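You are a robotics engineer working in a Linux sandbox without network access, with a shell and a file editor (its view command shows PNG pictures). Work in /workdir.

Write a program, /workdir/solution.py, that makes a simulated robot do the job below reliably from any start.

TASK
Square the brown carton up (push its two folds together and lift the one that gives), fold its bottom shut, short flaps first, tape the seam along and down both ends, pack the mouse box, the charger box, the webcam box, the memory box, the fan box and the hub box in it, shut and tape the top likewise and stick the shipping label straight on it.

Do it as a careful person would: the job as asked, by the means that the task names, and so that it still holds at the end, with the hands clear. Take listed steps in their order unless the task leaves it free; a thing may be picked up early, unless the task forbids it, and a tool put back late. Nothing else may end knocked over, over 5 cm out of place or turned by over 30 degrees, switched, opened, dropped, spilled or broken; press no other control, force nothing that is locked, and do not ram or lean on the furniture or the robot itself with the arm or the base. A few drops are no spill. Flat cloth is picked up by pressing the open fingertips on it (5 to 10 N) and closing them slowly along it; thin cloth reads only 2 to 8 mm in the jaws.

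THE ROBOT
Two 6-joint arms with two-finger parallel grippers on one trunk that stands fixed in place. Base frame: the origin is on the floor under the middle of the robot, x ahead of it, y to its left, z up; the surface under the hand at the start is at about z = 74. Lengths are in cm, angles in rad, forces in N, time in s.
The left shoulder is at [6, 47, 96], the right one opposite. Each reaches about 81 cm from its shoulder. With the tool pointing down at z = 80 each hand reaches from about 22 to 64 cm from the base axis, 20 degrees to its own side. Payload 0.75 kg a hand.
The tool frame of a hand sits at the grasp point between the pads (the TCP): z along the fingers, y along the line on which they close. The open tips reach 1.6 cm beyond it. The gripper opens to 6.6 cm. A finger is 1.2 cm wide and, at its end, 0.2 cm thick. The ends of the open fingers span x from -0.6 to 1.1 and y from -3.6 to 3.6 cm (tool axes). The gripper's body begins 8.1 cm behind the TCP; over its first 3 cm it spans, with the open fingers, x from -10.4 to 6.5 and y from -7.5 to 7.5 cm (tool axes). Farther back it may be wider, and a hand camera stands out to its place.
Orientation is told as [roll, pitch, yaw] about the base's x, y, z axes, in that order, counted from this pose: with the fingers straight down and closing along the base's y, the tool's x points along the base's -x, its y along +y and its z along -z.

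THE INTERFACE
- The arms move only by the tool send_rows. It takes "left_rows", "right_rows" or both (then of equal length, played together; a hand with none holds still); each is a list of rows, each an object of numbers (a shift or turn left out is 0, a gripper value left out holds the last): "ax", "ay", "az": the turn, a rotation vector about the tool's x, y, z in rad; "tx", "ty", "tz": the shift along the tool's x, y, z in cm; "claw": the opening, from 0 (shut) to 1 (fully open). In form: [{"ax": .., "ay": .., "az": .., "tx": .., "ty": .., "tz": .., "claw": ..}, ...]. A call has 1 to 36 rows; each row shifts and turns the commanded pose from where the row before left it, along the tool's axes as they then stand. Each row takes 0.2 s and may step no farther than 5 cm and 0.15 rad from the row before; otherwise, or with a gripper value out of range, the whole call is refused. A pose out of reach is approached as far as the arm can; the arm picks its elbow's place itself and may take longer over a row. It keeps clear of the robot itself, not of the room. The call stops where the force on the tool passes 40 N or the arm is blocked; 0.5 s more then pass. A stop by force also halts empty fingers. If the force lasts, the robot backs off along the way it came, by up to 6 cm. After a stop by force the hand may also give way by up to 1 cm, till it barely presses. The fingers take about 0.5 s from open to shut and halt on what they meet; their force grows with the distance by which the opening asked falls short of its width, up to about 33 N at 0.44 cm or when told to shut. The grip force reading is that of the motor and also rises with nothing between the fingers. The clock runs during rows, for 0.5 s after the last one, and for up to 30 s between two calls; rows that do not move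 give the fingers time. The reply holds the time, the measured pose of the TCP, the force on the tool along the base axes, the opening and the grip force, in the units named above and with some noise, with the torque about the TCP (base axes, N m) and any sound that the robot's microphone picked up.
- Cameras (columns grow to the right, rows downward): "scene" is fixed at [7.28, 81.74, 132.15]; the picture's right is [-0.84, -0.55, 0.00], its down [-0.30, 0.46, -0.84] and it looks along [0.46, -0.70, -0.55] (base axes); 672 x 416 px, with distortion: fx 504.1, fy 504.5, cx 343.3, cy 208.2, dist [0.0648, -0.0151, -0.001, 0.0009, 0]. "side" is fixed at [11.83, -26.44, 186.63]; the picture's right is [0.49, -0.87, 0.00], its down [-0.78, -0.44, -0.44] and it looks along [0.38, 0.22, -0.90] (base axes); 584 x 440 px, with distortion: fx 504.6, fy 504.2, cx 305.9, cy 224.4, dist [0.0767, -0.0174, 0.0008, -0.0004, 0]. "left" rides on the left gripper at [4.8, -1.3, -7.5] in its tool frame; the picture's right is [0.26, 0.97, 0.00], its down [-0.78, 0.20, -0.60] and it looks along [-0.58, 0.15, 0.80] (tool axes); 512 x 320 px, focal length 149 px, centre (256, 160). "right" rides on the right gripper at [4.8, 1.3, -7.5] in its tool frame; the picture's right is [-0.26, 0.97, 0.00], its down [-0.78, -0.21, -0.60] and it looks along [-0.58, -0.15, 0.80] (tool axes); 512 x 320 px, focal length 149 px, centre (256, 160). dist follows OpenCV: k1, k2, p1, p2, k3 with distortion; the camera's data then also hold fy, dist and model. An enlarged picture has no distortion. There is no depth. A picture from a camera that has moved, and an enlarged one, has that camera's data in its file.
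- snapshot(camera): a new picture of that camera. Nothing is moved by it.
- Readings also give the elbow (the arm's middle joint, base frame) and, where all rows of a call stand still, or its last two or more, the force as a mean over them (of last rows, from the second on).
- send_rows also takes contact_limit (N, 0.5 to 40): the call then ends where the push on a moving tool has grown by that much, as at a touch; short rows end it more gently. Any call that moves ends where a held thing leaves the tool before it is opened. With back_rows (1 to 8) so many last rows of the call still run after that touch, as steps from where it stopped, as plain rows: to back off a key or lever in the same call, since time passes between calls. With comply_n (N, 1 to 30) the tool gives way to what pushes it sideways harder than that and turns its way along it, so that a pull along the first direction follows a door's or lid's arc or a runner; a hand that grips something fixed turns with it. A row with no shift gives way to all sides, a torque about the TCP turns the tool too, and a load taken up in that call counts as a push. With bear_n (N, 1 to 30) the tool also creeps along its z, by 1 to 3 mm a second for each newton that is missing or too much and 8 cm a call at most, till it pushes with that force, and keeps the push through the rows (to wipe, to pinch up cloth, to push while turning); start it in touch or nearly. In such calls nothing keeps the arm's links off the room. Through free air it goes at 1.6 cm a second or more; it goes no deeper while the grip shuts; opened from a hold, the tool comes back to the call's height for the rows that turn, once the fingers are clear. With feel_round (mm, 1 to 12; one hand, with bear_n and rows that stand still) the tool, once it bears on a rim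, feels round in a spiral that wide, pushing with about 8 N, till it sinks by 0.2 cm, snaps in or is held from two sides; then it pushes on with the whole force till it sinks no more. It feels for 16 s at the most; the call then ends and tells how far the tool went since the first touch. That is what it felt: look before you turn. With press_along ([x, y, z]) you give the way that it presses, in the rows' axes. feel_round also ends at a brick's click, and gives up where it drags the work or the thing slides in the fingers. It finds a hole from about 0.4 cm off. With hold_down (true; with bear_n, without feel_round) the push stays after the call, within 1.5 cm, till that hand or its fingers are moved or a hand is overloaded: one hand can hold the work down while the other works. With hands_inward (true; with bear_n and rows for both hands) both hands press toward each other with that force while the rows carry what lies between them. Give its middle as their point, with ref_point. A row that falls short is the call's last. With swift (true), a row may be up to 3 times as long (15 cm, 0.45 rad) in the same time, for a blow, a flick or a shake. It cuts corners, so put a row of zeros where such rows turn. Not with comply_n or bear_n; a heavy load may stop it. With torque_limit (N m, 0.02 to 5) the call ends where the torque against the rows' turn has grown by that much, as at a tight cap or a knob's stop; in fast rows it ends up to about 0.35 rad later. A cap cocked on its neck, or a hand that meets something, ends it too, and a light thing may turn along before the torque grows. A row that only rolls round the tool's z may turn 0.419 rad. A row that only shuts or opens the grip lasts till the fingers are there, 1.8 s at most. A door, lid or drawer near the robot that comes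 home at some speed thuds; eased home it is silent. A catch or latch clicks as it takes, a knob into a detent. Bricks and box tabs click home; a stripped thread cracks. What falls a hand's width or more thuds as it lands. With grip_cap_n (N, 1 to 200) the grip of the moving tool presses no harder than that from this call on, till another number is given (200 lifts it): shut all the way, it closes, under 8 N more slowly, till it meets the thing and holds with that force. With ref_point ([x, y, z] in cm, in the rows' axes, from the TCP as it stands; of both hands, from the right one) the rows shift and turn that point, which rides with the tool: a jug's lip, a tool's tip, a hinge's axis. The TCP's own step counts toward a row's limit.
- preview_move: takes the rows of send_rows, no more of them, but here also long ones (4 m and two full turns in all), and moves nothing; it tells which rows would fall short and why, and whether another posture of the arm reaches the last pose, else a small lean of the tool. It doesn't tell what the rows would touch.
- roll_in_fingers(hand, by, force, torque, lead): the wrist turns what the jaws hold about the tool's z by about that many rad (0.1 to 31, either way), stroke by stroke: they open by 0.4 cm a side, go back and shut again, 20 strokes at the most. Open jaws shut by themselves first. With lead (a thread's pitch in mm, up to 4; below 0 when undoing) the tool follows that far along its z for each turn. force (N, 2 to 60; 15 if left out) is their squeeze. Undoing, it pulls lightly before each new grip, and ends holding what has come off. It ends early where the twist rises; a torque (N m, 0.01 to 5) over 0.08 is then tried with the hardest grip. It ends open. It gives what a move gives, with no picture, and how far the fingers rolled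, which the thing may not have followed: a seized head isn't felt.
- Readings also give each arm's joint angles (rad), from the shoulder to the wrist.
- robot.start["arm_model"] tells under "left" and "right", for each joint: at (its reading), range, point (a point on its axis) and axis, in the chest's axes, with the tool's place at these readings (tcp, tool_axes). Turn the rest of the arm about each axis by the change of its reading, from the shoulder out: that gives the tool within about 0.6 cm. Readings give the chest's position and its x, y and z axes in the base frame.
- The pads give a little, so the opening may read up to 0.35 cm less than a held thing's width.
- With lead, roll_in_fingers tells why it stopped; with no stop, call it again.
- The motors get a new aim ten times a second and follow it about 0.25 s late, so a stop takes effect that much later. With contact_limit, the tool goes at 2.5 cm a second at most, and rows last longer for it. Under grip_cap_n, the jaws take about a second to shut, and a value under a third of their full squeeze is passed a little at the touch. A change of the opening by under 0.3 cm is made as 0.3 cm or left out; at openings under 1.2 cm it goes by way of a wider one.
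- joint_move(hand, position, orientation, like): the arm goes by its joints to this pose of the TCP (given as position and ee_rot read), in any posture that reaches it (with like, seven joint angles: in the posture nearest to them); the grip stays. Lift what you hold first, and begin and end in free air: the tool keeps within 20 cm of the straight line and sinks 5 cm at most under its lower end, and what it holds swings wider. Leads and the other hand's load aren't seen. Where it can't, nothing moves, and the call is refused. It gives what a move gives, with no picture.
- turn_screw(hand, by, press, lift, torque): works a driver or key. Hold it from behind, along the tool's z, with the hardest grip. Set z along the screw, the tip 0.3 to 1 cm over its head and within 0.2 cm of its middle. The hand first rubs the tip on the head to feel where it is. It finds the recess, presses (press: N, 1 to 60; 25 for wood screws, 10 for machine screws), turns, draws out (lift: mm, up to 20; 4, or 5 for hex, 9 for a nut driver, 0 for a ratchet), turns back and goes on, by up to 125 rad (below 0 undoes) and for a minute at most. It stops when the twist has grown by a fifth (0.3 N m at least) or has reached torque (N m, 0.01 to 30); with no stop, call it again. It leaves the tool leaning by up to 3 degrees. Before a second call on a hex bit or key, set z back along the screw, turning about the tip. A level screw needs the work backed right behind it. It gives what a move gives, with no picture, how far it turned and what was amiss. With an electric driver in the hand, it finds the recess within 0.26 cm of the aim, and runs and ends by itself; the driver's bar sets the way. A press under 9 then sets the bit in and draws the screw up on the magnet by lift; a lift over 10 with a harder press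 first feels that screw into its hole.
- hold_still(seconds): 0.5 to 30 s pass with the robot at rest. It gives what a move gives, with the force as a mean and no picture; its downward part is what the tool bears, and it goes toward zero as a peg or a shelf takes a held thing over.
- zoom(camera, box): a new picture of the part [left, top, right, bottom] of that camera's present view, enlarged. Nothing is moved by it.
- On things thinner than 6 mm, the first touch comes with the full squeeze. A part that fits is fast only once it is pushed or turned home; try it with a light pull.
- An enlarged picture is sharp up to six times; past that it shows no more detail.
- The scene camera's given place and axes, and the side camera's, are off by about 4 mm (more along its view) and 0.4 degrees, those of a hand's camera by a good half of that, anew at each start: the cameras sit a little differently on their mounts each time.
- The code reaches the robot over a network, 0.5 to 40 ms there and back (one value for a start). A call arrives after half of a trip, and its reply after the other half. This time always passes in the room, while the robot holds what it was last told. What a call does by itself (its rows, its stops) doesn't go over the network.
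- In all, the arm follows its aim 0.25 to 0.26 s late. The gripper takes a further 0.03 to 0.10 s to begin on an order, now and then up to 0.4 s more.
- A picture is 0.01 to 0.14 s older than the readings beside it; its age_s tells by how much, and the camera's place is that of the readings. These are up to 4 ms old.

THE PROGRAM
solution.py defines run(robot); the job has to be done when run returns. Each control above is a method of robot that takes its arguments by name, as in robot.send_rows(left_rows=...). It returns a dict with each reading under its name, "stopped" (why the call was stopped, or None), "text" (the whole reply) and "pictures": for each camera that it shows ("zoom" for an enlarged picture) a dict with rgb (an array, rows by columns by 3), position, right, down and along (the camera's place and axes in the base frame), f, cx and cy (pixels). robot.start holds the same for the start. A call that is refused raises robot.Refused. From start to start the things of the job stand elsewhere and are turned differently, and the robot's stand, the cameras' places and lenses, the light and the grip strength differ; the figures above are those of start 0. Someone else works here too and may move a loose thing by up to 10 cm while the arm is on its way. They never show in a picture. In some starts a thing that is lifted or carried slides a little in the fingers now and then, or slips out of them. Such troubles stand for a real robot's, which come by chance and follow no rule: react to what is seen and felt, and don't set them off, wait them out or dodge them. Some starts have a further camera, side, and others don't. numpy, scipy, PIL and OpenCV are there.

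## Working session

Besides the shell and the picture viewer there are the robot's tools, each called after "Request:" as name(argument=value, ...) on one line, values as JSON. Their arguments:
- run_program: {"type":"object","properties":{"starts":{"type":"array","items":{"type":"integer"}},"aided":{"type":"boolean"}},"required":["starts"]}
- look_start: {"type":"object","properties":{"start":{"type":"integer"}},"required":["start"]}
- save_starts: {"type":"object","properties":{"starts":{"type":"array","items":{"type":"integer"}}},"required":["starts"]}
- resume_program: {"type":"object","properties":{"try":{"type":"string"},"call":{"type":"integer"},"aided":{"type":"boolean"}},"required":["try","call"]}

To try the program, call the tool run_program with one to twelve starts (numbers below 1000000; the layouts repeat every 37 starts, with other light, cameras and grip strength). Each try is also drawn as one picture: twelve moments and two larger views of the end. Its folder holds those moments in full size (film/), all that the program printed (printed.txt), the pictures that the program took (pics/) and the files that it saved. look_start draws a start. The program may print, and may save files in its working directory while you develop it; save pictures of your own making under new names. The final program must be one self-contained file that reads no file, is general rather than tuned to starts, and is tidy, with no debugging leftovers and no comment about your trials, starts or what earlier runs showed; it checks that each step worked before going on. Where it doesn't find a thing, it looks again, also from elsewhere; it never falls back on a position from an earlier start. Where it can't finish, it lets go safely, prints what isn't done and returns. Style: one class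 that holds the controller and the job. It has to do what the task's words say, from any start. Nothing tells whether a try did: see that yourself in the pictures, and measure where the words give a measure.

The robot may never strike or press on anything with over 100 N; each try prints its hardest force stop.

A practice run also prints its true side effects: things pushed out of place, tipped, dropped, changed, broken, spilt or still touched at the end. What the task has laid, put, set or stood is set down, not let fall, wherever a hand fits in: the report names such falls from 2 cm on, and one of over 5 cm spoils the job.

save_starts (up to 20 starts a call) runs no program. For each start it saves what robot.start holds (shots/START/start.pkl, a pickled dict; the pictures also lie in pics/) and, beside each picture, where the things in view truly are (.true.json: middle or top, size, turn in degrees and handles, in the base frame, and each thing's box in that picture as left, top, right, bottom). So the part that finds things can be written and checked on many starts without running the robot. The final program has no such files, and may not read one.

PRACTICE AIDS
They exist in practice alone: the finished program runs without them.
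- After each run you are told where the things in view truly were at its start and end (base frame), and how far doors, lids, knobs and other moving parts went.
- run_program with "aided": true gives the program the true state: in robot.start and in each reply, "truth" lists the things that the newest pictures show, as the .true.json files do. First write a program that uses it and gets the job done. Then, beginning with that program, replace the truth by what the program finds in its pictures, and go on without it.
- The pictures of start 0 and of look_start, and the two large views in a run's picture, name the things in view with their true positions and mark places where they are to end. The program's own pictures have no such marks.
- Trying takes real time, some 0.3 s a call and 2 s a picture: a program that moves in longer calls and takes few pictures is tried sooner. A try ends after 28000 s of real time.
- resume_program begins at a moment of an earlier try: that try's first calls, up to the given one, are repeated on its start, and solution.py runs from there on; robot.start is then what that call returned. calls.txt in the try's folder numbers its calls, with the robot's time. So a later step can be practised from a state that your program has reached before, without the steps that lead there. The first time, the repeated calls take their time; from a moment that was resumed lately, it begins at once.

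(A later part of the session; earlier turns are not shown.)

Request:
run_program(starts=[456,457,458,459,460,461,462,463,464,465,466,467], aided=true)

```text
start 456: the program ran to its end; ended at 1277 s after 913 calls; force stops 0; side effects: none; picture: runs/140_start456/film.png
truly, at the start (base frame, cm): brown carton middle [42.7, 14.2, 74.2], turned -79.0 degrees; mouse box middle [45.2, 34.8, 75.9], turned -5.0 degrees; brown carton inside top [38.3, 13.4, 82.3], turned -79.0 degrees; charger box middle [37.0, 39.4, 75.7], turned 168.0 degrees; webcam box middle [60.9, 26.9, 76.3], turned 173.0 degrees; memory box middle [56.4, 44.4, 75.0], turned 91.0 degrees; fan box middle [64.3, 8.5, 75.2], turned 72.0 degrees; hub box middle [50.3, 56.2, 75.2], turned 157.0 degrees; shipping label middle [57.4, -37.9, 81.5], turned -97.0 degrees; brown carton back bottom flap middle [36.8, -3.2, 75.1], turned to 0.0 degrees (shut 90.0, open 0.0); brown carton front bottom flap middle [33.7, 12.5, 74.2], turned to 0.0 degrees (shut 90.0, open 0.0); brown carton left bottom flap middle [33.6, 15.5, 74.8], turned to 0.0 degrees (shut 90.0, open 0.0); brown carton back wall middle [45.8, -1.5, 75.1], turned to 178.0 degrees (shut 90.0, open 0.0); brown carton left wall middle [42.1, 17.2, 74.8], turned to 2.0 degrees (shut 90.0, open 0.0); brown carton back top flap middle [54.7, 0.3, 75.1], turned to 0.0 degrees (shut 90.0, open 0.0); red tape gun middle [46.1, -21.1, 76.9], turned -5.0 degrees
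truly, at the end (base frame, cm): brown carton middle [39.2, -11.3, 79.2], turned -179.0 degrees; mouse box middle [39.0, -5.9, 76.2], turned 180.0 degrees; brown carton inside top [39.1, -3.1, 74.8], turned -179.0 degrees; charger box middle [39.1, -5.7, 79.8], turned -180.0 degrees; webcam box middle [39.6, 2.2, 76.8], turned 90.0 degrees; memory box middle [32.7, -4.9, 75.7], turned 1.0 degrees; fan box middle [46.3, -7.4, 75.9], turned -177.0 degrees; hub box middle [45.0, 0.1, 75.9], turned 179.0 degrees; shipping label middle [39.8, -6.9, 84.5], turned -89.0 degrees
truly, parts that move: brown carton back bottom flap turns from 90 (shut) to 0 (open) degrees: 0 at the start, -2.8 to 90.3 on the way, 90 at the end; brown carton front bottom flap turns from 90 (shut) to 0 (open) degrees: 0 at the start, -1.3 to 90.3 on the way, 90 at the end; brown carton left bottom flap turns from 90 (shut) to 0 (open) degrees: 0 at the start, 0 to 143.3 on the way, 89.7 at the end; brown carton back wall turns from 90 (shut) to 0 (open) degrees: 178 at the start, 45 to 178 on the way, 88.8 at the end; brown carton left wall turns from 90 (shut) to 0 (open) degrees: 2 at the start, 2 to 100 on the way, 91.2 at the end; brown carton back top flap turns from 90 (shut) to 0 (open) degrees: 0 at the start, -151.1 to 90.3 on the way, 90.1 at the end; brown carton left top flap turns from 90 (shut) to 0 (open) degrees: 0 at the start, 0 to 145 on the way, 89.9 at the end; brown carton front top flap turns from 90 (shut) to 0 (open) degrees: 0 at the start, -155.5 to 90.3 on the way, 90.2 at the end
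Trouble: the arm stopped short (stopped in row 3 (left hand): the held thing left the tool; the commanded pose is now the measured one)

start 457: the program ran to its end; ended at 1406 s after 930 calls; force stops 0; side effects: parcel gun is still touched; picture: runs/140_start457/film.png
truly, at the start (base frame, cm): brown carton middle [43.0, 13.0, 74.2], turned -90.0 degrees; mouse box middle [36.3, 51.5, 75.9], turned 82.0 degrees; brown carton inside top [38.5, 13.0, 82.3], turned -90.0 degrees; charger box middle [33.3, 34.2, 75.7], turned -180.0 degrees; webcam box middle [63.3, 13.4, 76.3], turned 50.0 degrees; memory box middle [54.4, 48.2, 75.0], turned 23.0 degrees; fan box middle [57.9, 30.4, 75.2], turned -148.0 degrees; hub box middle [66.3, 43.0, 75.2], turned 111.0 degrees; shipping label middle [53.5, -37.5, 81.5], turned -90.0 degrees; brown carton back bottom flap middle [33.9, -3.0, 75.1], turned to 0.0 degrees (shut 90.0, open 0.0); brown carton back wall middle [43.0, -3.0, 75.1], turned to 178.0 degrees (shut 90.0, open 0.0); brown carton front bottom flap middle [33.9, 13.0, 74.2], turned to 0.0 degrees (shut 90.0, open 0.0); brown carton left bottom flap middle [34.3, 16.0, 74.8], turned to 0.0 degrees (shut 90.0, open 0.0); brown carton back top flap middle [52.1, -3.0, 75.1], turned to 0.0 degrees (shut 90.0, open 0.0); brown carton left wall middle [43.0, 16.0, 74.8], turned to 2.0 degrees (shut 90.0, open 0.0); brown carton front top flap middle [52.1, 13.0, 74.2], turned to 0.0 degrees (shut 90.0, open 0.0)
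truly, at the end (base frame, cm): brown carton middle [39.7, -13.3, 79.2], turned -179.0 degrees; mouse box middle [39.5, -8.1, 76.2], turned 179.0 degrees; brown carton inside top [39.6, -5.2, 74.8], turned -179.0 degrees; charger box middle [40.0, -7.5, 79.8], turned 0.0 degrees; webcam box middle [40.1, 0.2, 76.8], turned -91.0 degrees; memory box middle [33.5, -6.6, 75.7], turned 178.0 degrees; fan box middle [46.8, -9.0, 75.9], turned -88.0 degrees; hub box middle [45.8, -1.9, 75.9], turned 179.0 degrees; shipping label middle [53.5, -37.5, 81.5], turned -90.0 degrees; label feeder middle [56.1, -37.5, 77.7], turned -90.0 degrees
truly, parts that move: brown carton back bottom flap turns from 90 (shut) to 0 (open) degrees: 0 at the start, -2.5 to 90.3 on the way, 90 at the end; brown carton back wall turns from 90 (shut) to 0 (open) degrees: 178 at the start, 45 to 178 on the way, 89.2 at the end; brown carton front bottom flap turns from 90 (shut) to 0 (open) degrees: 0 at the start, -1.2 to 90.3 on the way, 90 at the end; brown carton left bottom flap turns from 90 (shut) to 0 (open) degrees: 0 at the start, 0 to 142.1 on the way, 89.7 at the end; brown carton back top flap turns from 90 (shut) to 0 (open) degrees: 0 at the start, -151.1 to 90.3 on the way, 30.2 at the end; brown carton left wall turns from 90 (shut) to 0 (open) degrees: 2 at the start, 2 to 99.5 on the way, 90.8 at the end; brown carton front top flap turns from 90 (shut) to 0 (open) degrees: 0 at the start, -152.1 to 90.3 on the way, 29.8 at the end; brown carton left top flap turns from 90 (shut) to 0 (open) degrees: 0 at the start, 0 to 146 on the way, 88.5 at the end
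Trouble: the arm stopped short (stopped in row 3 (left hand): the held thing left the tool; the commanded pose is now the measured one)
Trouble: the arm stopped short (stopped in row 3 (right hand): the held thing left the tool; the commanded pose is now the measured one)
Trouble: the arm stopped short (out of reach)
Trouble: the gun does not lie flat
Trouble: the gun cannot be laid flat
Trouble: the gun cannot be laid flat
Trouble: the gun cannot be laid flat
Trouble: the gun cannot be laid flat
Not done: shut and tape the top; peel the label off; lay it on the carton; press it down; take the hands away

start 458: the program ran to its end; ended at 1203 s after 822 calls; force stops 0; side effects: none; picture: runs/140_start458/film.png
truly, at the start (base frame, cm): mouse box middle [38.3, 47.8, 75.9], turned 64.0 degrees; brown carton inside top [42.6, 4.0, 82.3], turned -83.0 degrees; charger box middle [60.6, 35.9, 75.7], turned -113.0 degrees; webcam box middle [56.9, 26.3, 76.3], turned -121.0 degrees; memory box middle [46.3, 36.6, 75.0], turned 88.0 degrees; fan box middle [43.7, 20.8, 75.2], turned -85.0 degrees; hub box middle [35.7, 27.0, 75.2], turned -25.0 degrees; shipping label middle [59.3, -50.2, 81.5], turned -117.0 degrees; brown carton back bottom flap middle [39.8, -12.4, 75.1], turned to 0.0 degrees (shut 90.0, open 0.0); brown carton right bottom flap middle [40.5, -15.4, 74.5], turned to -0.0 degrees (shut 90.0, open 0.0); brown carton front bottom flap middle [37.9, 3.4, 74.2], turned to 0.0 degrees (shut 90.0, open 0.0); brown carton back wall middle [48.8, -11.4, 75.1], turned to 178.0 degrees (shut 90.0, open 0.0); brown carton left bottom flap middle [38.0, 6.5, 74.8], turned to 0.0 degrees (shut 90.0, open 0.0); brown carton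 left wall middle [46.7, 7.5, 74.8], turned to 2.0 degrees (shut 90.0, open 0.0); brown carton back top flap middle [57.9, -10.4, 75.1], turned to 0.0 degrees (shut 90.0, open 0.0); red tape gun middle [43.4, -31.5, 76.9], turned -7.0 degrees
truly, at the end (base frame, cm): brown carton middle [37.0, -13.1, 79.2], turned 178.0 degrees; mouse box middle [37.0, -8.1, 76.4], turned 178.0 degrees; brown carton inside top [37.2, -4.9, 74.8], turned 178.0 degrees; charger box middle [37.6, -7.3, 80.0], turned -2.0 degrees; webcam box middle [37.9, 0.4, 77.0], turned 87.0 degrees; memory box middle [30.8, -6.2, 75.7], turned 180.0 degrees; fan box middle [43.9, -9.0, 75.9], turned 0.0 degrees; hub box middle [43.2, -1.6, 75.9], turned -4.0 degrees; shipping label middle [37.6, -9.3, 84.5], turned -93.0 degrees; red tape gun middle [43.6, -31.1, 76.9], turned -6.0 degrees; label feeder middle [61.6, -51.4, 77.7], turned -117.0 degrees
truly, parts that move: brown carton back bottom flap turns from 90 (shut) to 0 (open) degrees: 0 at the start, -3.4 to 90.3 on the way, 90 at the end; brown carton right bottom flap turns from 90 (shut) to 0 (open) degrees: -0 at the start, -0 to 141.1 on the way, 89.7 at the end; brown carton front bottom flap turns from 90 (shut) to 0 (open) degrees: 0 at the start, -1.2 to 90.3 on the way, 90 at the end; brown carton back wall turns from 90 (shut) to 0 (open) degrees: 178 at the start, 45 to 178 on the way, 89.1 at the end; brown carton left bottom flap turns from 90 (shut) to 0 (open) degrees: 0 at the start, 0 to 142.2 on the way, 89.7 at the end; brown carton left wall turns from 90 (shut) to 0 (open) degrees: 2 at the start, 2 to 100.2 on the way, 90.9 at the end; brown carton back top flap turns from 90 (shut) to 0 (open) degrees: 0 at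 the start, -152.5 to 90.3 on the way, 90.2 at the end; brown carton left top flap turns from 90 (shut) to 0 (open) degrees: 0 at the start, 0 to 143.3 on the way, 89.9 at the end

start 459: the program ran to its end; ended at 1241 s after 886 calls; force stops 0; side effects: none; picture: runs/140_start459/film.png
truly, at the start (base frame, cm): mouse box middle [32.4, 26.8, 75.9], turned 0.0 degrees; brown carton inside top [41.9, 5.9, 82.3], turned -119.0 degrees; charger box middle [49.2, 41.5, 75.7], turned 121.0 degrees; webcam box middle [62.8, 17.0, 76.3], turned -119.0 degrees; memory box middle [62.8, 28.4, 75.0], turned -22.0 degrees; fan box middle [52.7, 23.8, 75.2], turned 63.0 degrees; hub box middle [72.3, 21.8, 75.2], turned -163.0 degrees; shipping label middle [55.5, -49.7, 81.5], turned -103.0 degrees; brown carton back bottom flap middle [30.1, -5.8, 75.1], turned to 0.0 degrees (shut 90.0, open 0.0); brown carton back wall middle [38.1, -10.2, 75.1], turned to 178.0 degrees (shut 90.0, open 0.0); brown carton right bottom flap middle [29.0, -8.7, 74.5], turned to -0.0 degrees (shut 90.0, open 0.0); brown carton right wall middle [36.6, -12.9, 74.5], turned to 2.0 degrees (shut 90.0, open 0.0); brown carton front bottom flap middle [37.8, 8.2, 74.2], turned to 0.0 degrees (shut 90.0, open 0.0); brown carton back top flap middle [46.1, -14.6, 75.1], turned to 0.0 degrees (shut 90.0, open 0.0); brown carton left bottom flap middle [39.6, 10.6, 74.8], turned to 0.0 degrees (shut 90.0, open 0.0); brown carton left wall middle [47.2, 6.4, 74.8], turned to 2.0 degrees (shut 90.0, open 0.0)
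truly, at the end (base frame, cm): brown carton middle [38.1, -13.0, 79.2], turned -180.0 degrees; mouse box middle [38.0, -7.9, 76.2], turned -180.0 degrees; brown carton inside top [38.0, -4.8, 74.8], turned -180.0 degrees; charger box middle [38.1, -7.3, 79.8], turned -180.0 degrees; webcam box middle [38.5, 0.5, 76.8], turned 89.0 degrees; memory box middle [31.4, -6.5, 75.7], turned 1.0 degrees; fan box middle [44.8, -8.8, 75.9], turned -180.0 degrees; hub box middle [44.3, -1.6, 75.9], turned 0.0 degrees; shipping label middle [38.1, -8.8, 84.5], turned -90.0 degrees; label feeder middle [58.0, -50.2, 77.7], turned -103.0 degrees; red tape gun middle [47.0, -27.9, 76.9], turned 2.0 degrees
truly, parts that move: brown carton back bottom flap turns from 90 (shut) to 0 (open) degrees: 0 at the start, -2.3 to 90.3 on the way, 90 at the end; brown carton back wall turns from 90 (shut) to 0 (open) degrees: 178 at the start, 45 to 178 on the way, 89.7 at the end; brown carton right bottom flap turns from 90 (shut) to 0 (open) degrees: -0 at the start, -0 to 141.9 on the way, 89.7 at the end; brown carton right wall turns from 90 (shut) to 0 (open) degrees: 2 at the start, 2 to 135 on the way, 90.3 at the end; brown carton front bottom flap turns from 90 (shut) to 0 (open) degrees: 0 at the start, -1.8 to 90.3 on the way, 90 at the end; brown carton back top flap turns from 90 (shut) to 0 (open) degrees: 0 at the start, -151.1 to 90.3 on the way, 90.2 at the end; brown carton left bottom flap turns from 90 (shut) to 0 (open) degrees: 0 at the start, 0 to 141.9 on the way, 89.7 at the end; brown carton left wall turns from 90 (shut) to 0 (open) degrees: 2 at the start, 2 to 100 on the way, 90.3 at the end

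start 460: the program ran to its end; ended at 1377 s after 983 calls; force stops 0; side effects: none; picture: runs/140_start460/film.png
truly, at the start (base frame, cm): brown carton middle [43.0, 13.0, 74.2], turned -90.0 degrees; mouse box middle [56.6, 30.5, 75.9], turned -157.0 degrees; brown carton inside top [38.5, 13.0, 82.3], turned -90.0 degrees; charger box middle [33.8, 48.8, 75.7], turned 165.0 degrees; webcam box middle [44.8, 39.6, 76.3], turned 3.0 degrees; memory box middle [50.3, 49.8, 75.0], turned -117.0 degrees; fan box middle [36.1, 37.4, 75.2], turned -172.0 degrees; hub box middle [61.4, 16.2, 75.2], turned 112.0 degrees; shipping label middle [53.5, -37.5, 81.5], turned -90.0 degrees; brown carton back bottom flap middle [33.9, -3.0, 75.1], turned to 0.0 degrees (shut 90.0, open 0.0); brown carton right bottom flap middle [34.3, -6.0, 74.5], turned to -0.0 degrees (shut 90.0, open 0.0); brown carton back wall middle [43.0, -3.0, 75.1], turned to 178.0 degrees (shut 90.0, open 0.0); brown carton front bottom flap middle [33.9, 13.0, 74.2], turned to 0.0 degrees (shut 90.0, open 0.0); brown carton back top flap middle [52.1, -3.0, 75.1], turned to 0.0 degrees (shut 90.0, open 0.0); brown carton left bottom flap middle [34.3, 16.0, 74.8], turned to 0.0 degrees (shut 90.0, open 0.0); brown carton left wall middle [43.0, 16.0, 74.8], turned to 2.0 degrees (shut 90.0, open 0.0)
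truly, at the end (base frame, cm): brown carton middle [37.5, -12.0, 79.2], turned 179.0 degrees; mouse box middle [37.5, -5.7, 76.2], turned 177.0 degrees; brown carton inside top [37.7, -3.8, 74.8], turned 179.0 degrees; charger box middle [37.7, -6.2, 79.8], turned 178.0 degrees; webcam box middle [38.4, 1.6, 76.8], turned -93.0 degrees; memory box middle [31.1, -5.3, 75.7], turned -2.0 degrees; fan box middle [44.7, -7.9, 75.9], turned -1.0 degrees; hub box middle [43.8, -1.0, 75.9], turned -4.0 degrees; shipping label middle [37.8, -7.4, 84.5], turned -90.0 degrees; label feeder middle [56.1, -37.5, 77.7], turned -90.0 degrees
truly, parts that move: brown carton back bottom flap turns from 90 (shut) to 0 (open) degrees: 0 at the start, -3.2 to 90.3 on the way, 90 at the end; brown carton right bottom flap turns from 90 (shut) to 0 (open) degrees: -0 at the start, -0 to 141.9 on the way, 89.7 at the end; brown carton back wall turns from 90 (shut) to 0 (open) degrees: 178 at the start, 45 to 178 on the way, 88.7 at the end; brown carton front bottom flap turns from 90 (shut) to 0 (open) degrees: 0 at the start, -1.3 to 90.3 on the way, 90 at the end; brown carton back top flap turns from 90 (shut) to 0 (open) degrees: 0 at the start, -152.2 to 90.3 on the way, 90.2 at the end; brown carton left bottom flap turns from 90 (shut) to 0 (open) degrees: 0 at the start, 0 to 143.2 on the way, 89.7 at the end; brown carton left wall turns from 90 (shut) to 0 (open) degrees: 2 at the start, 2 to 100 on the way, 91.3 at the end; brown carton left top flap turns from 90 (shut) to 0 (open) degrees: 0 at the start, 0 to 145.8 on the way, 90 at the end
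Trouble: the fan box does not go down into the carton
Trouble: the mouse box does not go down into the carton

start 461: the program ran to its end; ended at 1206 s after 859 calls; force stops 0; side effects: none; picture: runs/140_start461/film.png
truly, at the start (base frame, cm): brown carton middle [38.0, 1.4, 74.2], turned -70.0 degrees; mouse box middle [41.7, 23.3, 75.9], turned 121.0 degrees; brown carton inside top [33.8, -0.1, 82.3], turned -70.0 degrees; charger box middle [51.3, 36.1, 75.7], turned -39.0 degrees; webcam box middle [57.0, 5.4, 76.3], turned -175.0 degrees; memory box middle [59.5, 19.9, 75.0], turned -35.0 degrees; fan box middle [73.7, 28.0, 75.2], turned 95.0 degrees; hub box middle [61.5, 42.3, 75.2], turned -169.0 degrees; shipping label middle [57.7, -50.2, 81.5], turned -95.0 degrees; brown carton front bottom flap middle [29.4, -1.6, 74.2], turned to 0.0 degrees (shut 90.0, open 0.0); brown carton left bottom flap middle [28.8, 1.3, 74.8], turned to 0.0 degrees (shut 90.0, open 0.0); brown carton back bottom flap middle [34.8, -16.7, 75.1], turned to 0.0 degrees (shut 90.0, open 0.0); brown carton left wall middle [37.0, 4.3, 74.8], turned to 2.0 degrees (shut 90.0, open 0.0); brown carton back wall middle [43.4, -13.6, 75.1], turned to 178.0 degrees (shut 90.0, open 0.0); brown carton front top flap middle [46.6, 4.5, 74.2], turned to 0.0 degrees (shut 90.0, open 0.0); brown carton left top flap middle [45.3, 7.2, 74.8], turned to 0.0 degrees (shut 90.0, open 0.0)
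truly, at the end (base frame, cm): brown carton middle [37.4, -13.7, 79.2], turned 179.0 degrees; mouse box middle [37.5, -8.7, 76.2], turned 179.0 degrees; brown carton inside top [37.5, -5.5, 74.8], turned 179.0 degrees; charger box middle [37.5, -8.2, 79.8], turned -1.0 degrees; webcam box middle [38.0, -0.2, 77.0], turned 88.0 degrees; memory box middle [31.3, -6.9, 75.7], turned -1.0 degrees; fan box middle [44.1, -9.2, 75.9], turned 178.0 degrees; hub box middle [43.5, -2.0, 75.9], turned -3.0 degrees; shipping label middle [37.8, -9.7, 84.5], turned -91.0 degrees; red tape gun middle [44.4, -34.1, 76.9], turned 3.0 degrees; label feeder middle [60.3, -50.4, 77.7], turned -95.0 degrees
truly, parts that move: brown carton front bottom flap turns from 90 (shut) to 0 (open) degrees: 0 at the start, -1 to 90.3 on the way, 90 at the end; brown carton left bottom flap turns from 90 (shut) to 0 (open) degrees: 0 at the start, 0 to 142.2 on the way, 89.7 at the end; brown carton back bottom flap turns from 90 (shut) to 0 (open) degrees: 0 at the start, -2.5 to 90.3 on the way, 90 at the end; brown carton left wall turns from 90 (shut) to 0 (open) degrees: 2 at the start, 2 to 99.4 on the way, 90.7 at the end; brown carton back wall turns from 90 (shut) to 0 (open) degrees: 178 at the start, 45 to 178 on the way, 89.3 at the end; brown carton front top flap turns from 90 (shut) to 0 (open) degrees: 0 at the start, -151.1 to 90.3 on the way, 90.2 at the end; brown carton left top flap turns from 90 (shut) to 0 (open) degrees: 0 at the start, 0 to 145.1 on the way, 89.9 at the end; brown carton back top flap turns from 90 (shut) to 0 (open) degrees: 0 at the start, -150.8 to 90.3 on the way, 90.2 at the end

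start 462: the program ran to its end; ended at 1218 s after 874 calls; force stops 0; side effects: none; picture: runs/140_start462/film.png
truly, at the start (base frame, cm): brown carton middle [39.7, 4.2, 74.2], turned -82.0 degrees; mouse box middle [33.6, 25.1, 75.9], turned -134.0 degrees; brown carton inside top [35.2, 3.5, 82.3], turned -82.0 degrees; charger box middle [67.0, 28.7, 75.7], turned 20.0 degrees; webcam box middle [54.6, 21.1, 76.3], turned 82.0 degrees; memory box middle [36.2, 38.2, 75.0], turned 90.0 degrees; fan box middle [52.5, 29.7, 75.2], turned 177.0 degrees; hub box middle [44.5, 24.7, 75.2], turned 158.0 degrees; shipping label middle [54.1, -50.1, 81.5], turned -54.0 degrees; brown carton back bottom flap middle [32.8, -12.9, 75.1], turned to 0.0 degrees (shut 90.0, open 0.0); brown carton right bottom flap middle [33.7, -15.9, 74.5], turned to -0.0 degrees (shut 90.0, open 0.0); brown carton front bottom flap middle [30.6, 2.9, 74.2], turned to 0.0 degrees (shut 90.0, open 0.0); brown carton back wall middle [41.9, -11.7, 75.1], turned to 178.0 degrees (shut 90.0, open 0.0); brown carton left bottom flap middle [30.6, 5.9, 74.8], turned to 0.0 degrees (shut 90.0, open 0.0); brown carton right wall middle [42.3, -14.7, 74.5], turned to 2.0 degrees (shut 90.0, open 0.0); brown carton left wall middle [39.2, 7.2, 74.8], turned to 2.0 degrees (shut 90.0, open 0.0)
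truly, at the end (base frame, cm): brown carton middle [37.9, -12.1, 79.2], turned 179.0 degrees; mouse box middle [37.9, -7.0, 76.2], turned -2.0 degrees; brown carton inside top [38.0, -4.0, 74.8], turned 179.0 degrees; charger box middle [38.2, -6.6, 79.8], turned 178.0 degrees; webcam box middle [38.6, 1.3, 77.0], turned -93.0 degrees; memory box middle [31.8, -5.0, 75.7], turned 178.0 degrees; fan box middle [45.1, -7.9, 75.9], turned -2.0 degrees; hub box middle [43.8, -0.9, 75.9], turned 176.0 degrees; shipping label middle [38.6, -8.1, 84.5], turned -91.0 degrees; label feeder middle [56.2, -48.6, 77.7], turned -54.0 degrees; red tape gun middle [43.7, -30.6, 76.9], turned 5.0 degrees
truly, parts that move: brown carton back bottom flap turns from 90 (shut) to 0 (open) degrees: 0 at the start, -3.1 to 90.3 on the way, 90 at the end; brown carton right bottom flap turns from 90 (shut) to 0 (open) degrees: -0 at the start, -0 to 141.9 on the way, 89.7 at the end; brown carton front bottom flap turns from 90 (shut) to 0 (open) degrees: 0 at the start, -1.1 to 90.3 on the way, 90 at the end; brown carton back wall turns from 90 (shut) to 0 (open) degrees: 178 at the start, 45 to 178 on the way, 88.5 at the end; brown carton left bottom flap turns from 90 (shut) to 0 (open) degrees: 0 at the start, 0 to 141.9 on the way, 89.7 at the end; brown carton right wall turns from 90 (shut) to 0 (open) degrees: 2 at the start, 2 to 135 on the way, 91.5 at the end; brown carton left wall turns from 90 (shut) to 0 (open) degrees: 2 at the start, 2 to 100.4 on the way, 91.5 at the end; brown carton left top flap turns from 90 (shut) to 0 (open) degrees: 0 at the start, 0 to 146.1 on the way, 90 at the end

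start 463: the program ran to its end; ended at 1253 s after 870 calls; force stops 0; side effects: none; picture: runs/140_start463/film.png
truly, at the start (base frame, cm): brown carton middle [29.0, 15.2, 74.2], turned -82.0 degrees; mouse box middle [58.6, 12.4, 75.9], turned 23.0 degrees; brown carton inside top [24.6, 14.6, 82.3], turned -82.0 degrees; charger box middle [38.5, 45.0, 75.7], turned 37.0 degrees; webcam box middle [52.2, -2.4, 76.3], turned -170.0 degrees; memory box middle [55.6, 53.1, 75.0], turned -70.0 degrees; fan box middle [41.4, 32.0, 75.2], turned 136.0 degrees; hub box middle [58.3, 42.4, 75.2], turned -130.0 degrees; shipping label middle [43.7, -37.6, 81.5], turned -109.0 degrees; brown carton back wall middle [31.1, -0.7, 75.1], turned to 178.0 degrees (shut 90.0, open 0.0); brown carton back bottom flap middle [22.1, -1.9, 75.1], turned to 0.0 degrees (shut 90.0, open 0.0); brown carton left top flap middle [37.3, 19.3, 74.8], turned to 0.0 degrees (shut 90.0, open 0.0); brown carton left wall middle [28.6, 18.2, 74.8], turned to 2.0 degrees (shut 90.0, open 0.0); brown carton back top flap middle [40.2, 0.5, 75.1], turned to 0.0 degrees (shut 90.0, open 0.0); brown carton front top flap middle [38.1, 16.4, 74.2], turned to 0.0 degrees (shut 90.0, open 0.0); brown carton left bottom flap middle [19.9, 17.0, 74.8], turned to 0.0 degrees (shut 90.0, open 0.0)
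truly, at the end (base frame, cm): brown carton middle [36.8, -11.6, 79.2], turned 178.0 degrees; mouse box middle [37.1, -6.5, 76.2], turned 178.0 degrees; brown carton inside top [37.0, -3.4, 74.8], turned 178.0 degrees; charger box middle [37.0, -6.0, 79.8], turned 178.0 degrees; webcam box middle [37.9, 1.8, 77.0], turned 85.0 degrees; memory box middle [30.6, -5.0, 75.7], turned -1.0 degrees; fan box middle [44.0, -7.3, 75.9], turned 178.0 degrees; hub box middle [43.1, -0.5, 75.9], turned -4.0 degrees; shipping label middle [37.4, -7.6, 84.5], turned -92.0 degrees; label feeder middle [46.2, -38.4, 77.7], turned -109.0 degrees
truly, parts that move: brown carton back wall turns from 90 (shut) to 0 (open) degrees: 178 at the start, 45 to 178 on the way, 88.7 at the end; brown carton back bottom flap turns from 90 (shut) to 0 (open) degrees: 0 at the start, -2.6 to 90.3 on the way, 90 at the end; brown carton left top flap turns from 90 (shut) to 0 (open) degrees: 0 at the start, 0 to 146.1 on the way, 90 at the end; brown carton left wall turns from 90 (shut) to 0 (open) degrees: 2 at the start, 2 to 99.8 on the way, 91.3 at the end; brown carton back top flap turns from 90 (shut) to 0 (open) degrees: 0 at the start, -153.9 to 90.3 on the way, 90.2 at the end; brown carton front top flap turns from 90 (shut) to 0 (open) degrees: 0 at the start, -151.7 to 90.3 on the way, 90.2 at the end; brown carton left bottom flap turns from 90 (shut) to 0 (open) degrees: 0 at the start, 0 to 142.9 on the way, 89.7 at the end; brown carton front bottom flap turns from 90 (shut) to 0 (open) degrees: 0 at the start, -1.8 to 90.3 on the way, 90 at the end
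Trouble: the arm stopped short (stopped in row 3 (left hand): the held thing left the tool; the commanded pose is now the measured one)

start 464: the program ran to its end; ended at 1237 s after 889 calls; force stops 0; side effects: none; picture: runs/140_start464/film.png
truly, at the start (base frame, cm): mouse box middle [31.9, 41.3, 75.9], turned -144.0 degrees; brown carton inside top [40.2, 19.1, 82.3], turned -95.0 degrees; charger box middle [34.3, 55.1, 75.7], turned -114.0 degrees; webcam box middle [65.0, 35.7, 76.3], turned 151.0 degrees; memory box middle [52.9, 51.4, 75.0], turned -70.0 degrees; fan box middle [48.2, 37.6, 75.2], turned 77.0 degrees; hub box middle [63.6, 14.7, 75.2], turned -59.0 degrees; shipping label middle [47.0, -41.0, 81.5], turned -63.0 degrees; brown carton back bottom flap middle [34.1, 3.6, 75.1], turned to 0.0 degrees (shut 90.0, open 0.0); brown carton right bottom flap middle [34.2, 0.5, 74.5], turned to -0.0 degrees (shut 90.0, open 0.0); brown carton back wall middle [43.2, 2.8, 75.1], turned to 178.0 degrees (shut 90.0, open 0.0); brown carton right wall middle [43.0, -0.3, 74.5], turned to 2.0 degrees (shut 90.0, open 0.0); brown carton front bottom flap middle [35.5, 19.5, 74.2], turned to 0.0 degrees (shut 90.0, open 0.0); brown carton left bottom flap middle [36.2, 22.5, 74.8], turned to 0.0 degrees (shut 90.0, open 0.0); brown carton back top flap middle [52.3, 2.0, 75.1], turned to 0.0 degrees (shut 90.0, open 0.0); brown carton left wall middle [44.9, 21.7, 74.8], turned to 2.0 degrees (shut 90.0, open 0.0)
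truly, at the end (base frame, cm): brown carton middle [37.0, -9.8, 79.2], turned 180.0 degrees; mouse box middle [36.9, -4.5, 76.2], turned -1.0 degrees; brown carton inside top [37.0, -1.7, 74.8], turned 180.0 degrees; charger box middle [37.0, -4.0, 79.8], turned 0.0 degrees; webcam box middle [37.6, 3.7, 76.8], turned -91.0 degrees; memory box middle [30.6, -3.0, 75.7], turned 2.0 degrees; fan box middle [44.1, -5.6, 75.9], turned 92.0 degrees; hub box middle [43.2, 1.6, 75.9], turned -1.0 degrees; shipping label middle [37.2, -5.2, 84.5], turned -88.0 degrees; label feeder middle [49.3, -39.8, 77.7], turned -63.0 degrees
truly, parts that move: brown carton back bottom flap turns from 90 (shut) to 0 (open) degrees: 0 at the start, -2.3 to 90.3 on the way, 90 at the end; brown carton right bottom flap turns from 90 (shut) to 0 (open) degrees: -0 at the start, -0 to 143.3 on the way, 89.7 at the end; brown carton back wall turns from 90 (shut) to 0 (open) degrees: 178 at the start, 45 to 178 on the way, 89.3 at the end; brown carton right wall turns from 90 (shut) to 0 (open) degrees: 2 at the start, 2 to 135 on the way, 90.7 at the end; brown carton front bottom flap turns from 90 (shut) to 0 (open) degrees: 0 at the start, -1.2 to 90.3 on the way, 90 at the end; brown carton left bottom flap turns from 90 (shut) to 0 (open) degrees: 0 at the start, 0 to 141.4 on the way, 89.7 at the end; brown carton back top flap turns from 90 (shut) to 0 (open) degrees: 0 at the start, -148.1 to 90.3 on the way, 90.1 at the end; brown carton left wall turns from 90 (shut) to 0 (open) degrees: 2 at the start, 2 to 95.5 on the way, 90.7 at the end

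start 465: the program ran to its end; ended at 1206 s after 855 calls; force stops 0; side effects: none; picture: runs/140_start465/film.png
truly, at the start (base frame, cm): brown carton middle [41.9, 10.7, 74.2], turned -77.0 degrees; mouse box middle [39.5, 31.9, 75.9], turned -16.0 degrees; brown carton inside top [37.5, 9.7, 82.3], turned -77.0 degrees; charger box middle [38.0, 44.1, 75.7], turned -176.0 degrees; webcam box middle [62.2, 36.6, 76.3], turned -172.0 degrees; memory box middle [57.4, 47.3, 75.0], turned -39.0 degrees; fan box middle [30.2, 32.5, 75.2], turned 97.0 degrees; hub box middle [57.3, 20.4, 75.2], turned -128.0 degrees; shipping label middle [62.7, -38.5, 81.5], turned -101.0 degrees; brown carton front bottom flap middle [33.0, 8.7, 74.2], turned to 0.0 degrees (shut 90.0, open 0.0); brown carton back bottom flap middle [36.5, -6.9, 75.1], turned to 0.0 degrees (shut 90.0, open 0.0); brown carton left bottom flap middle [32.7, 11.7, 74.8], turned to 0.0 degrees (shut 90.0, open 0.0); brown carton back wall middle [45.4, -4.8, 75.1], turned to 178.0 degrees (shut 90.0, open 0.0); brown carton left wall middle [41.2, 13.7, 74.8], turned to 2.0 degrees (shut 90.0, open 0.0); brown carton front top flap middle [50.8, 12.8, 74.2], turned to 0.0 degrees (shut 90.0, open 0.0); brown carton left top flap middle [49.7, 15.6, 74.8], turned to 0.0 degrees (shut 90.0, open 0.0)
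truly, at the end (base frame, cm): brown carton middle [37.6, -12.5, 79.2], turned 179.0 degrees; mouse box middle [37.7, -7.5, 76.2], turned -2.0 degrees; brown carton inside top [37.8, -4.3, 74.8], turned 179.0 degrees; charger box middle [37.8, -6.9, 79.8], turned -2.0 degrees; webcam box middle [38.3, 1.0, 76.8], turned 87.0 degrees; memory box middle [31.3, -5.8, 75.7], turned -2.0 degrees; fan box middle [44.7, -8.3, 75.9], turned -92.0 degrees; hub box middle [44.1, -0.8, 75.9], turned 1.0 degrees; shipping label middle [38.2, -8.4, 84.5], turned -91.0 degrees
truly, parts that move: brown carton front bottom flap turns from 90 (shut) to 0 (open) degrees: 0 at the start, -1.3 to 90.3 on the way, 90 at the end; brown carton back bottom flap turns from 90 (shut) to 0 (open) degrees: 0 at the start, -2.9 to 90.3 on the way, 90 at the end; brown carton left bottom flap turns from 90 (shut) to 0 (open) degrees: 0 at the start, 0 to 143.2 on the way, 89.7 at the end; brown carton back wall turns from 90 (shut) to 0 (open) degrees: 178 at the start, 45 to 178 on the way, 89.6 at the end; brown carton left wall turns from 90 (shut) to 0 (open) degrees: 2 at the start, 2 to 100.4 on the way, 90.4 at the end; brown carton front top flap turns from 90 (shut) to 0 (open) degrees: 0 at the start, -152.7 to 90.3 on the way, 90.2 at the end; brown carton left top flap turns from 90 (shut) to 0 (open) degrees: 0 at the start, 0 to 146.1 on the way, 89.9 at the end; brown carton back top flap turns from 90 (shut) to 0 (open) degrees: 0 at the start, -151.1 to 90.3 on the way, 90.2 at the end

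start 466: the program ran to its end; ended at 1226 s after 866 calls; force stops 0; side effects: none; picture: runs/140_start466/film.png
truly, at the start (base frame, cm): mouse box middle [38.1, 36.1, 75.9], turned -75.0 degrees; brown carton inside top [38.5, -2.0, 82.3], turned -90.0 degrees; charger box middle [31.3, 15.4, 75.7], turned 94.0 degrees; webcam box middle [64.8, 10.8, 76.3], turned -74.0 degrees; memory box middle [55.9, 32.7, 75.0], turned -70.0 degrees; fan box middle [50.2, 18.0, 75.2], turned -156.0 degrees; hub box middle [63.0, 23.4, 75.2], turned -168.0 degrees; shipping label middle [53.5, -52.5, 81.5], turned -90.0 degrees; brown carton front bottom flap middle [33.9, -2.0, 74.2], turned to 0.0 degrees (shut 90.0, open 0.0); brown carton left bottom flap middle [34.3, 1.0, 74.8], turned to 0.0 degrees (shut 90.0, open 0.0); brown carton back bottom flap middle [33.9, -18.0, 75.1], turned to 0.0 degrees (shut 90.0, open 0.0); brown carton left wall middle [43.0, 1.0, 74.8], turned to 2.0 degrees (shut 90.0, open 0.0); brown carton back wall middle [43.0, -18.0, 75.1], turned to 178.0 degrees (shut 90.0, open 0.0); brown carton right bottom flap middle [34.3, -21.0, 74.5], turned to -0.0 degrees (shut 90.0, open 0.0); brown carton right wall middle [43.0, -21.0, 74.5], turned to 2.0 degrees (shut 90.0, open 0.0); brown carton left top flap middle [51.7, 1.0, 74.8], turned to 0.0 degrees (shut 90.0, open 0.0)
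truly, at the end (base frame, cm): brown carton middle [37.2, -13.2, 79.2], turned 180.0 degrees; mouse box middle [37.3, -8.1, 76.2], turned -1.0 degrees; brown carton inside top [37.2, -5.0, 74.8], turned 180.0 degrees; charger box middle [37.5, -7.7, 79.8], turned 179.0 degrees; webcam box middle [37.8, 0.3, 77.0], turned 88.0 degrees; memory box middle [30.7, -6.6, 75.7], turned -1.0 degrees; fan box middle [44.2, -8.6, 75.9], turned 179.0 degrees; hub box middle [43.1, -1.4, 75.9], turned -2.0 degrees; shipping label middle [37.5, -9.2, 84.5], turned -89.0 degrees; red tape gun middle [45.2, -37.8, 76.9], turned 0.0 degrees; label feeder middle [56.1, -52.5, 77.7], turned -90.0 degrees
truly, parts that move: brown carton front bottom flap turns from 90 (shut) to 0 (open) degrees: 0 at the start, -0.7 to 90.3 on the way, 90 at the end; brown carton left bottom flap turns from 90 (shut) to 0 (open) degrees: 0 at the start, -0.7 to 142.2 on the way, 89.7 at the end; brown carton back bottom flap turns from 90 (shut) to 0 (open) degrees: 0 at the start, -3 to 90.3 on the way, 90 at the end; brown carton left wall turns from 90 (shut) to 0 (open) degrees: 2 at the start, 2 to 103.6 on the way, 91.2 at the end; brown carton back wall turns from 90 (shut) to 0 (open) degrees: 178 at the start, 45 to 178 on the way, 88.8 at the end; brown carton right bottom flap turns from 90 (shut) to 0 (open) degrees: -0 at the start, -0 to 140.2 on the way, 89.7 at the end; brown carton right wall turns from 90 (shut) to 0 (open) degrees: 2 at the start, 2 to 135 on the way, 91.2 at the end; brown carton left top flap turns from 90 (shut) to 0 (open) degrees: 0 at the start, 0 to 146.1 on the way, 89.9 at the end

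start 467: the program ran to its end; ended at 1228 s after 885 calls; force stops 0; side effects: none; picture: runs/140_start467/film.png
truly, at the start (base frame, cm): brown carton middle [32.9, 5.0, 74.2], turned -71.0 degrees; mouse box middle [36.3, 25.4, 75.9], turned -112.0 degrees; brown carton inside top [28.7, 3.6, 82.3], turned -71.0 degrees; charger box middle [30.2, 39.8, 75.7], turned -144.0 degrees; webcam box middle [51.9, 42.7, 76.3], turned -151.0 degrees; memory box middle [63.7, 35.4, 75.0], turned 159.0 degrees; fan box middle [58.0, 16.6, 75.2], turned 65.0 degrees; hub box middle [48.3, 20.9, 75.2], turned -58.0 degrees; shipping label middle [54.4, -45.6, 81.5], turned -67.0 degrees; brown carton back bottom flap middle [29.5, -13.1, 75.1], turned to 0.0 degrees (shut 90.0, open 0.0); brown carton front bottom flap middle [24.3, 2.1, 74.2], turned to 0.0 degrees (shut 90.0, open 0.0); brown carton left bottom flap middle [23.7, 5.0, 74.8], turned to 0.0 degrees (shut 90.0, open 0.0); brown carton back wall middle [38.2, -10.1, 75.1], turned to 178.0 degrees (shut 90.0, open 0.0); brown carton left wall middle [32.0, 7.9, 74.8], turned to 2.0 degrees (shut 90.0, open 0.0); brown carton left top flap middle [40.2, 10.7, 74.8], turned to 0.0 degrees (shut 90.0, open 0.0); brown carton front top flap middle [41.6, 8.0, 74.2], turned to 0.0 degrees (shut 90.0, open 0.0)
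truly, at the end (base frame, cm): brown carton middle [37.6, -14.2, 79.2], turned 178.0 degrees; mouse box middle [37.7, -9.1, 76.2], turned -2.0 degrees; brown carton inside top [37.9, -6.0, 74.8], turned 178.0 degrees; charger box middle [37.7, -8.9, 79.8], turned -2.0 degrees; webcam box middle [38.4, -0.7, 77.0], turned 87.0 degrees; memory box middle [31.7, -7.4, 75.7], turned 179.0 degrees; fan box middle [44.6, -10.3, 75.9], turned 86.0 degrees; hub box middle [43.8, -3.0, 75.9], turned -2.0 degrees; shipping label middle [38.0, -9.9, 84.5], turned -92.0 degrees; label feeder middle [56.8, -44.6, 77.7], turned -67.0 degrees; red tape gun middle [43.0, -25.4, 76.9], turned 2.0 degrees
truly, parts that move: brown carton back bottom flap turns from 90 (shut) to 0 (open) degrees: 0 at the start, -2.6 to 90.3 on the way, 90 at the end; brown carton front bottom flap turns from 90 (shut) to 0 (open) degrees: 0 at the start, -1.1 to 90.3 on the way, 90 at the end; brown carton left bottom flap turns from 90 (shut) to 0 (open) degrees: 0 at the start, 0 to 142.2 on the way, 89.7 at the end; brown carton back wall turns from 90 (shut) to 0 (open) degrees: 178 at the start, 45 to 178 on the way, 89.9 at the end; brown carton left wall turns from 90 (shut) to 0 (open) degrees: 2 at the start, 2 to 98.6 on the way, 90.1 at the end; brown carton left top flap turns from 90 (shut) to 0 (open) degrees: 0 at the start, 0 to 145.2 on the way, 89.9 at the end; brown carton front top flap turns from 90 (shut) to 0 (open) degrees: 0 at the start, -151 to 90.3 on the way, 90.2 at the end; brown carton back top flap turns from 90 (shut) to 0 (open) degrees: 0 at the start, -154.3 to 90.3 on the way, 90.2 at the end
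```

```bash
cd /workdir; N=4 W=200 ./sm 140 | grep -v "MISS feeder"; echo; awk '/STEP 16/,0' runs/140_start457/log.txt | grep -v "spot carton" | grep -v MISS | cut -c1-200 | head -40
```

```text
== 140_start456: STEP 20 take the hands away  call 913 t 1278 real 1346 | END call 913 t 1278 real 1346
  STOPPED 73 stopped in row 3 (left hand): the held thing left the tool; the commanded pose is now the measured one
ERROR 1 73 RuntimeError('the arm stopped short (stopped in row 3 (left hand): the held thing left the tool; the commanded pose is now the measured one)') ['make_room:1568', 'move_box:1559', 'take_box:
   82 MISS mouse mouse [44.83 35.18 79.1 ] yaw -94.1 q0.53 c0.39 moved 0.6 | err [-0.17  0.28  3.2 ] 0.9 tilt 0 | <genexpr>:1258 spot_fallen:1259 find_fallen:1293
   82 MISS mouse mouse [45.28 35.13 80.4 ] yaw -93.2 q0.52 c0.25 moved 0.1 | err [0.28 0.23 4.5 ] 1.8 tilt 0 | <genexpr>:1258 spot_fallen:1259 find_fallen:1293
== 140_start457: STEP 16 shut and tape the top  call 708 t 1011 real 1048 | END call 930 t 1406 real 1457
  STOPPED 530 stopped in row 3 (left hand): the held thing left the tool; the commanded pose is now the measured one
ERROR 11 530 RuntimeError('the arm stopped short (stopped in row 3 (left hand): the held thing left the tool; the commanded pose is now the measured one)') ['pack:1589', 'take_box:1495', 'move:1085', 
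   538 MISS webcam webcam [56.63 64.29 79.5 ] yaw 120.7 q0.56 c0.32 moved 2.9 | err [-0.97 -1.21  3.2 ] 1.7 tilt 0 | <genexpr>:1258 spot_fallen:1259 find_fallen:1293
   538 MISS webcam webcam [58.99 67.17 80.8 ] yaw 27.0 q0.55 c0.09 moved 4.1 | err [1.39 1.67 4.5 ] -2.0 tilt 0 | <genexpr>:1258 spot_fallen:1259 find_fallen:1293
== 140_start458: STEP 20 take the hands away  call 822 t 1202 real 1260 | END call 822 t 1202 real 1260
   470 MISS memory memory [42.98 38.68 75.  ] yaw 5.3 q0.80 c0.21 moved 3.6 | err [3.78 0.38 0.  ] 1.3 tilt 0 | hover:1305 close_in:1313 take_box:1482
== 140_start459: STEP 20 take the hands away  call 886 t 1241 real 1309 | END call 886 t 1241 real 1309
== 140_start460: STEP 20 take the hands away  call 983 t 1376 real 1424 | END call 983 t 1376 real 1424
ERROR 9 486 RuntimeError('the fan box does not go down into the carton') ['pack:1606', 'lower_into_carton:1619']
ERROR 12 678 RuntimeError('the mouse box does not go down into the carton') ['pack:1606', 'lower_into_carton:1619']
== 140_start461: STEP 20 take the hands away  call 858 t 1206 real 1276 | END call 858 t 1206 real 1276
  REFUSED joint_move it found no way there; nothing moved
== 140_start462: STEP 20 take the hands away  call 874 t 1218 real 1292 | END call 874 t 1218 real 1292
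== 140_start463: STEP 20 take the hands away  call 870 t 1254 real 1319 | END call 870 t 1254 real 1319
  STOPPED 601 stopped in row 3 (left hand): the held thing left the tool; the commanded pose is now the measured one
ERROR 12 601 RuntimeError('the arm stopped short (stopped in row 3 (left hand): the held thing left the tool; the commanded pose is now the measured one)') ['pack:1589', 'take_box:1495', 'move:1085', 
   610 MISS mouse mouse [41.91 60.71 79.1 ] yaw 120.7 q0.58 c0.43 moved 2.3 | err [-0.79  2.21  3.2 ] -2.3 tilt 0 | <genexpr>:1258 spot_fallen:1259 find_fallen:1293
   610 MISS mouse mouse [43.29 58.75 80.4 ] yaw 124.4 q0.51 c0.37 moved 0.3 | err [0.59 0.25 4.5 ] 1.4 tilt 0 | <genexpr>:1258 spot_fallen:1259 find_fallen:1293
== 140_start464: STEP 20 take the hands away  call 889 t 1237 real 1340 | END call 889 t 1237 real 1340
   862 MISS carton crate [37.26 -1.25 79.2 ] yaw -0.4 [ 1. 90. 90. 90. 90.] q0.67 c0.22 moved 0.0 | err [0.09 0.4  0.  ] -0.4 frb=90 frt=90 leb=90 let=90 lew=91 rit=90 | lay_label:2168
== 140_start465: STEP 20 take the hands away  call 855 t 1206 real 1261 | END call 855 t 1206 real 1261
== 140_start466: STEP 20 take the hands away  call 866 t 1226 real 1328 | END call 866 t 1226 real 1328
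== 140_start467: STEP 20 take the hands away  call 885 t 1228 real 1289 | END call 885 t 1228 real 1289
   576 MISS webcam webcam [55.49 41.71 76.3 ] yaw -80.9 q0.58 c0.12 moved 4.2 | err [-2.61 -0.29  0.  ] -15.9 tilt 0 | hover:1305 close_in:1313 take_box:1482

STEP 16 shut and tape the top  call 708 t 1011 real 1048
   736 spot gun gun [ 45.79 -22.    76.9 ] yaw 0.9 q0.96 c0.38 moved 0.0 | err [0.49 0.4  0.  ] -0.1 tilt 0 | hover:1305 close_in:1313 grip_gun:1958
   741 spot gun gun [ 45.73 -22.01  76.9 ] yaw 1.0 q0.92 c0.41 moved 0.1 | err [0.43 0.39 0.  ] -0.0 tilt 0 | close_in:1316 grip_gun:1958 take_gun:1992
   750 gauge gun slid [0. 0. 0.] [0. 0. 0.] w 2.16 | err [ 0.1  -1.57  1.03] 53.3 tilt 79 | gauge_gun:2009 run_tape:2100 tape_seam:2125
    755 heard: rip
   763 gauge gun slid [ 0.73 -0.18 -0.28] [ 1.6  5.6 -2.7] w 2.52 | err [-0.13 -1.26  0.44] 97.9 tilt 79 | gauge_gun:2009 tape_end:2059 run_tape:2102
    765 heard: snap, rip, rip
   769 gauge gun slid [0. 0. 0.] [0. 0. 0.] w 2.16 | err [ 0.07 -1.23  1.07] 91.5 tilt 79 | gauge_gun:2009 tape_end:2067 run_tape:2102
    777 heard: snap
  STOPPED 783 stopped in row 3 (right hand): the held thing left the tool; the commanded pose is now the measured one
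ERROR 16 783 RuntimeError('the arm stopped short (stopped in row 3 (right hand): the held thing left the tool; the commanded pose is now the measured one)') ['tape_seam:2125', 'run_tape:2115', 'tape_e
RECOVER 783
   800 spot gun gun [15.63  5.85 75.41] yaw 91.3 q0.73 c0.54 moved 12.4 | err [ -2.27   9.65 -10.89] 138.3 tilt 27 | <genexpr>:1258 spot_fallen:1259 find_fallen:1293
    806 left hand out of reach, approached as far as the arm can: row 12 (row 12: the arm would meet the robot's body; short by 0.8 cm and 0.0 rad)
ERROR rec 806 RuntimeError('the arm stopped short (out of reach)') ['recover:2283', 'lay_flat:1543', 'move:1085', 'heed:975']
RECOVER 806
   890 spot gun gun [ 16.88 -38.84  78.5 ] yaw 69.6 q0.76 c0.35 moved 44.7 | err [ -4.12 -33.34  -3.5 ] 138.6 tilt 70 | <genexpr>:1258 spot_fallen:1259 find_fallen:1297
   890 spot gun gun [ 17.92 -41.69  77.35] yaw 76.7 q0.90 c0.40 moved 47.6 | err [ -3.08 -36.19  -4.65] 145.7 tilt 70 | <genexpr>:1258 spot_fallen:1259 find_fallen:1297
ERROR rec 890 RuntimeError('the gun does not lie flat') ['recover:2283', 'lay_flat:1544', 'find_fallen:1297', 'find:1279']
RECOVER 890
ERROR rec 900 RuntimeError('the gun cannot be laid flat') ['recover:2283', 'lay_flat:1547']
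RECOVER 900
ERROR rec 910 RuntimeError('the gun cannot be laid flat') ['recover:2283', 'lay_flat:1547']
RECOVER 910
ERROR rec 920 RuntimeError('the gun cannot be laid flat') ['recover:2283', 'lay_flat:1547']
RECOVER 920
ERROR rec 930 RuntimeError('the gun cannot be laid flat') ['recover:2283', 'lay_flat:1547']
END call 930 t 1406 real 1457
```

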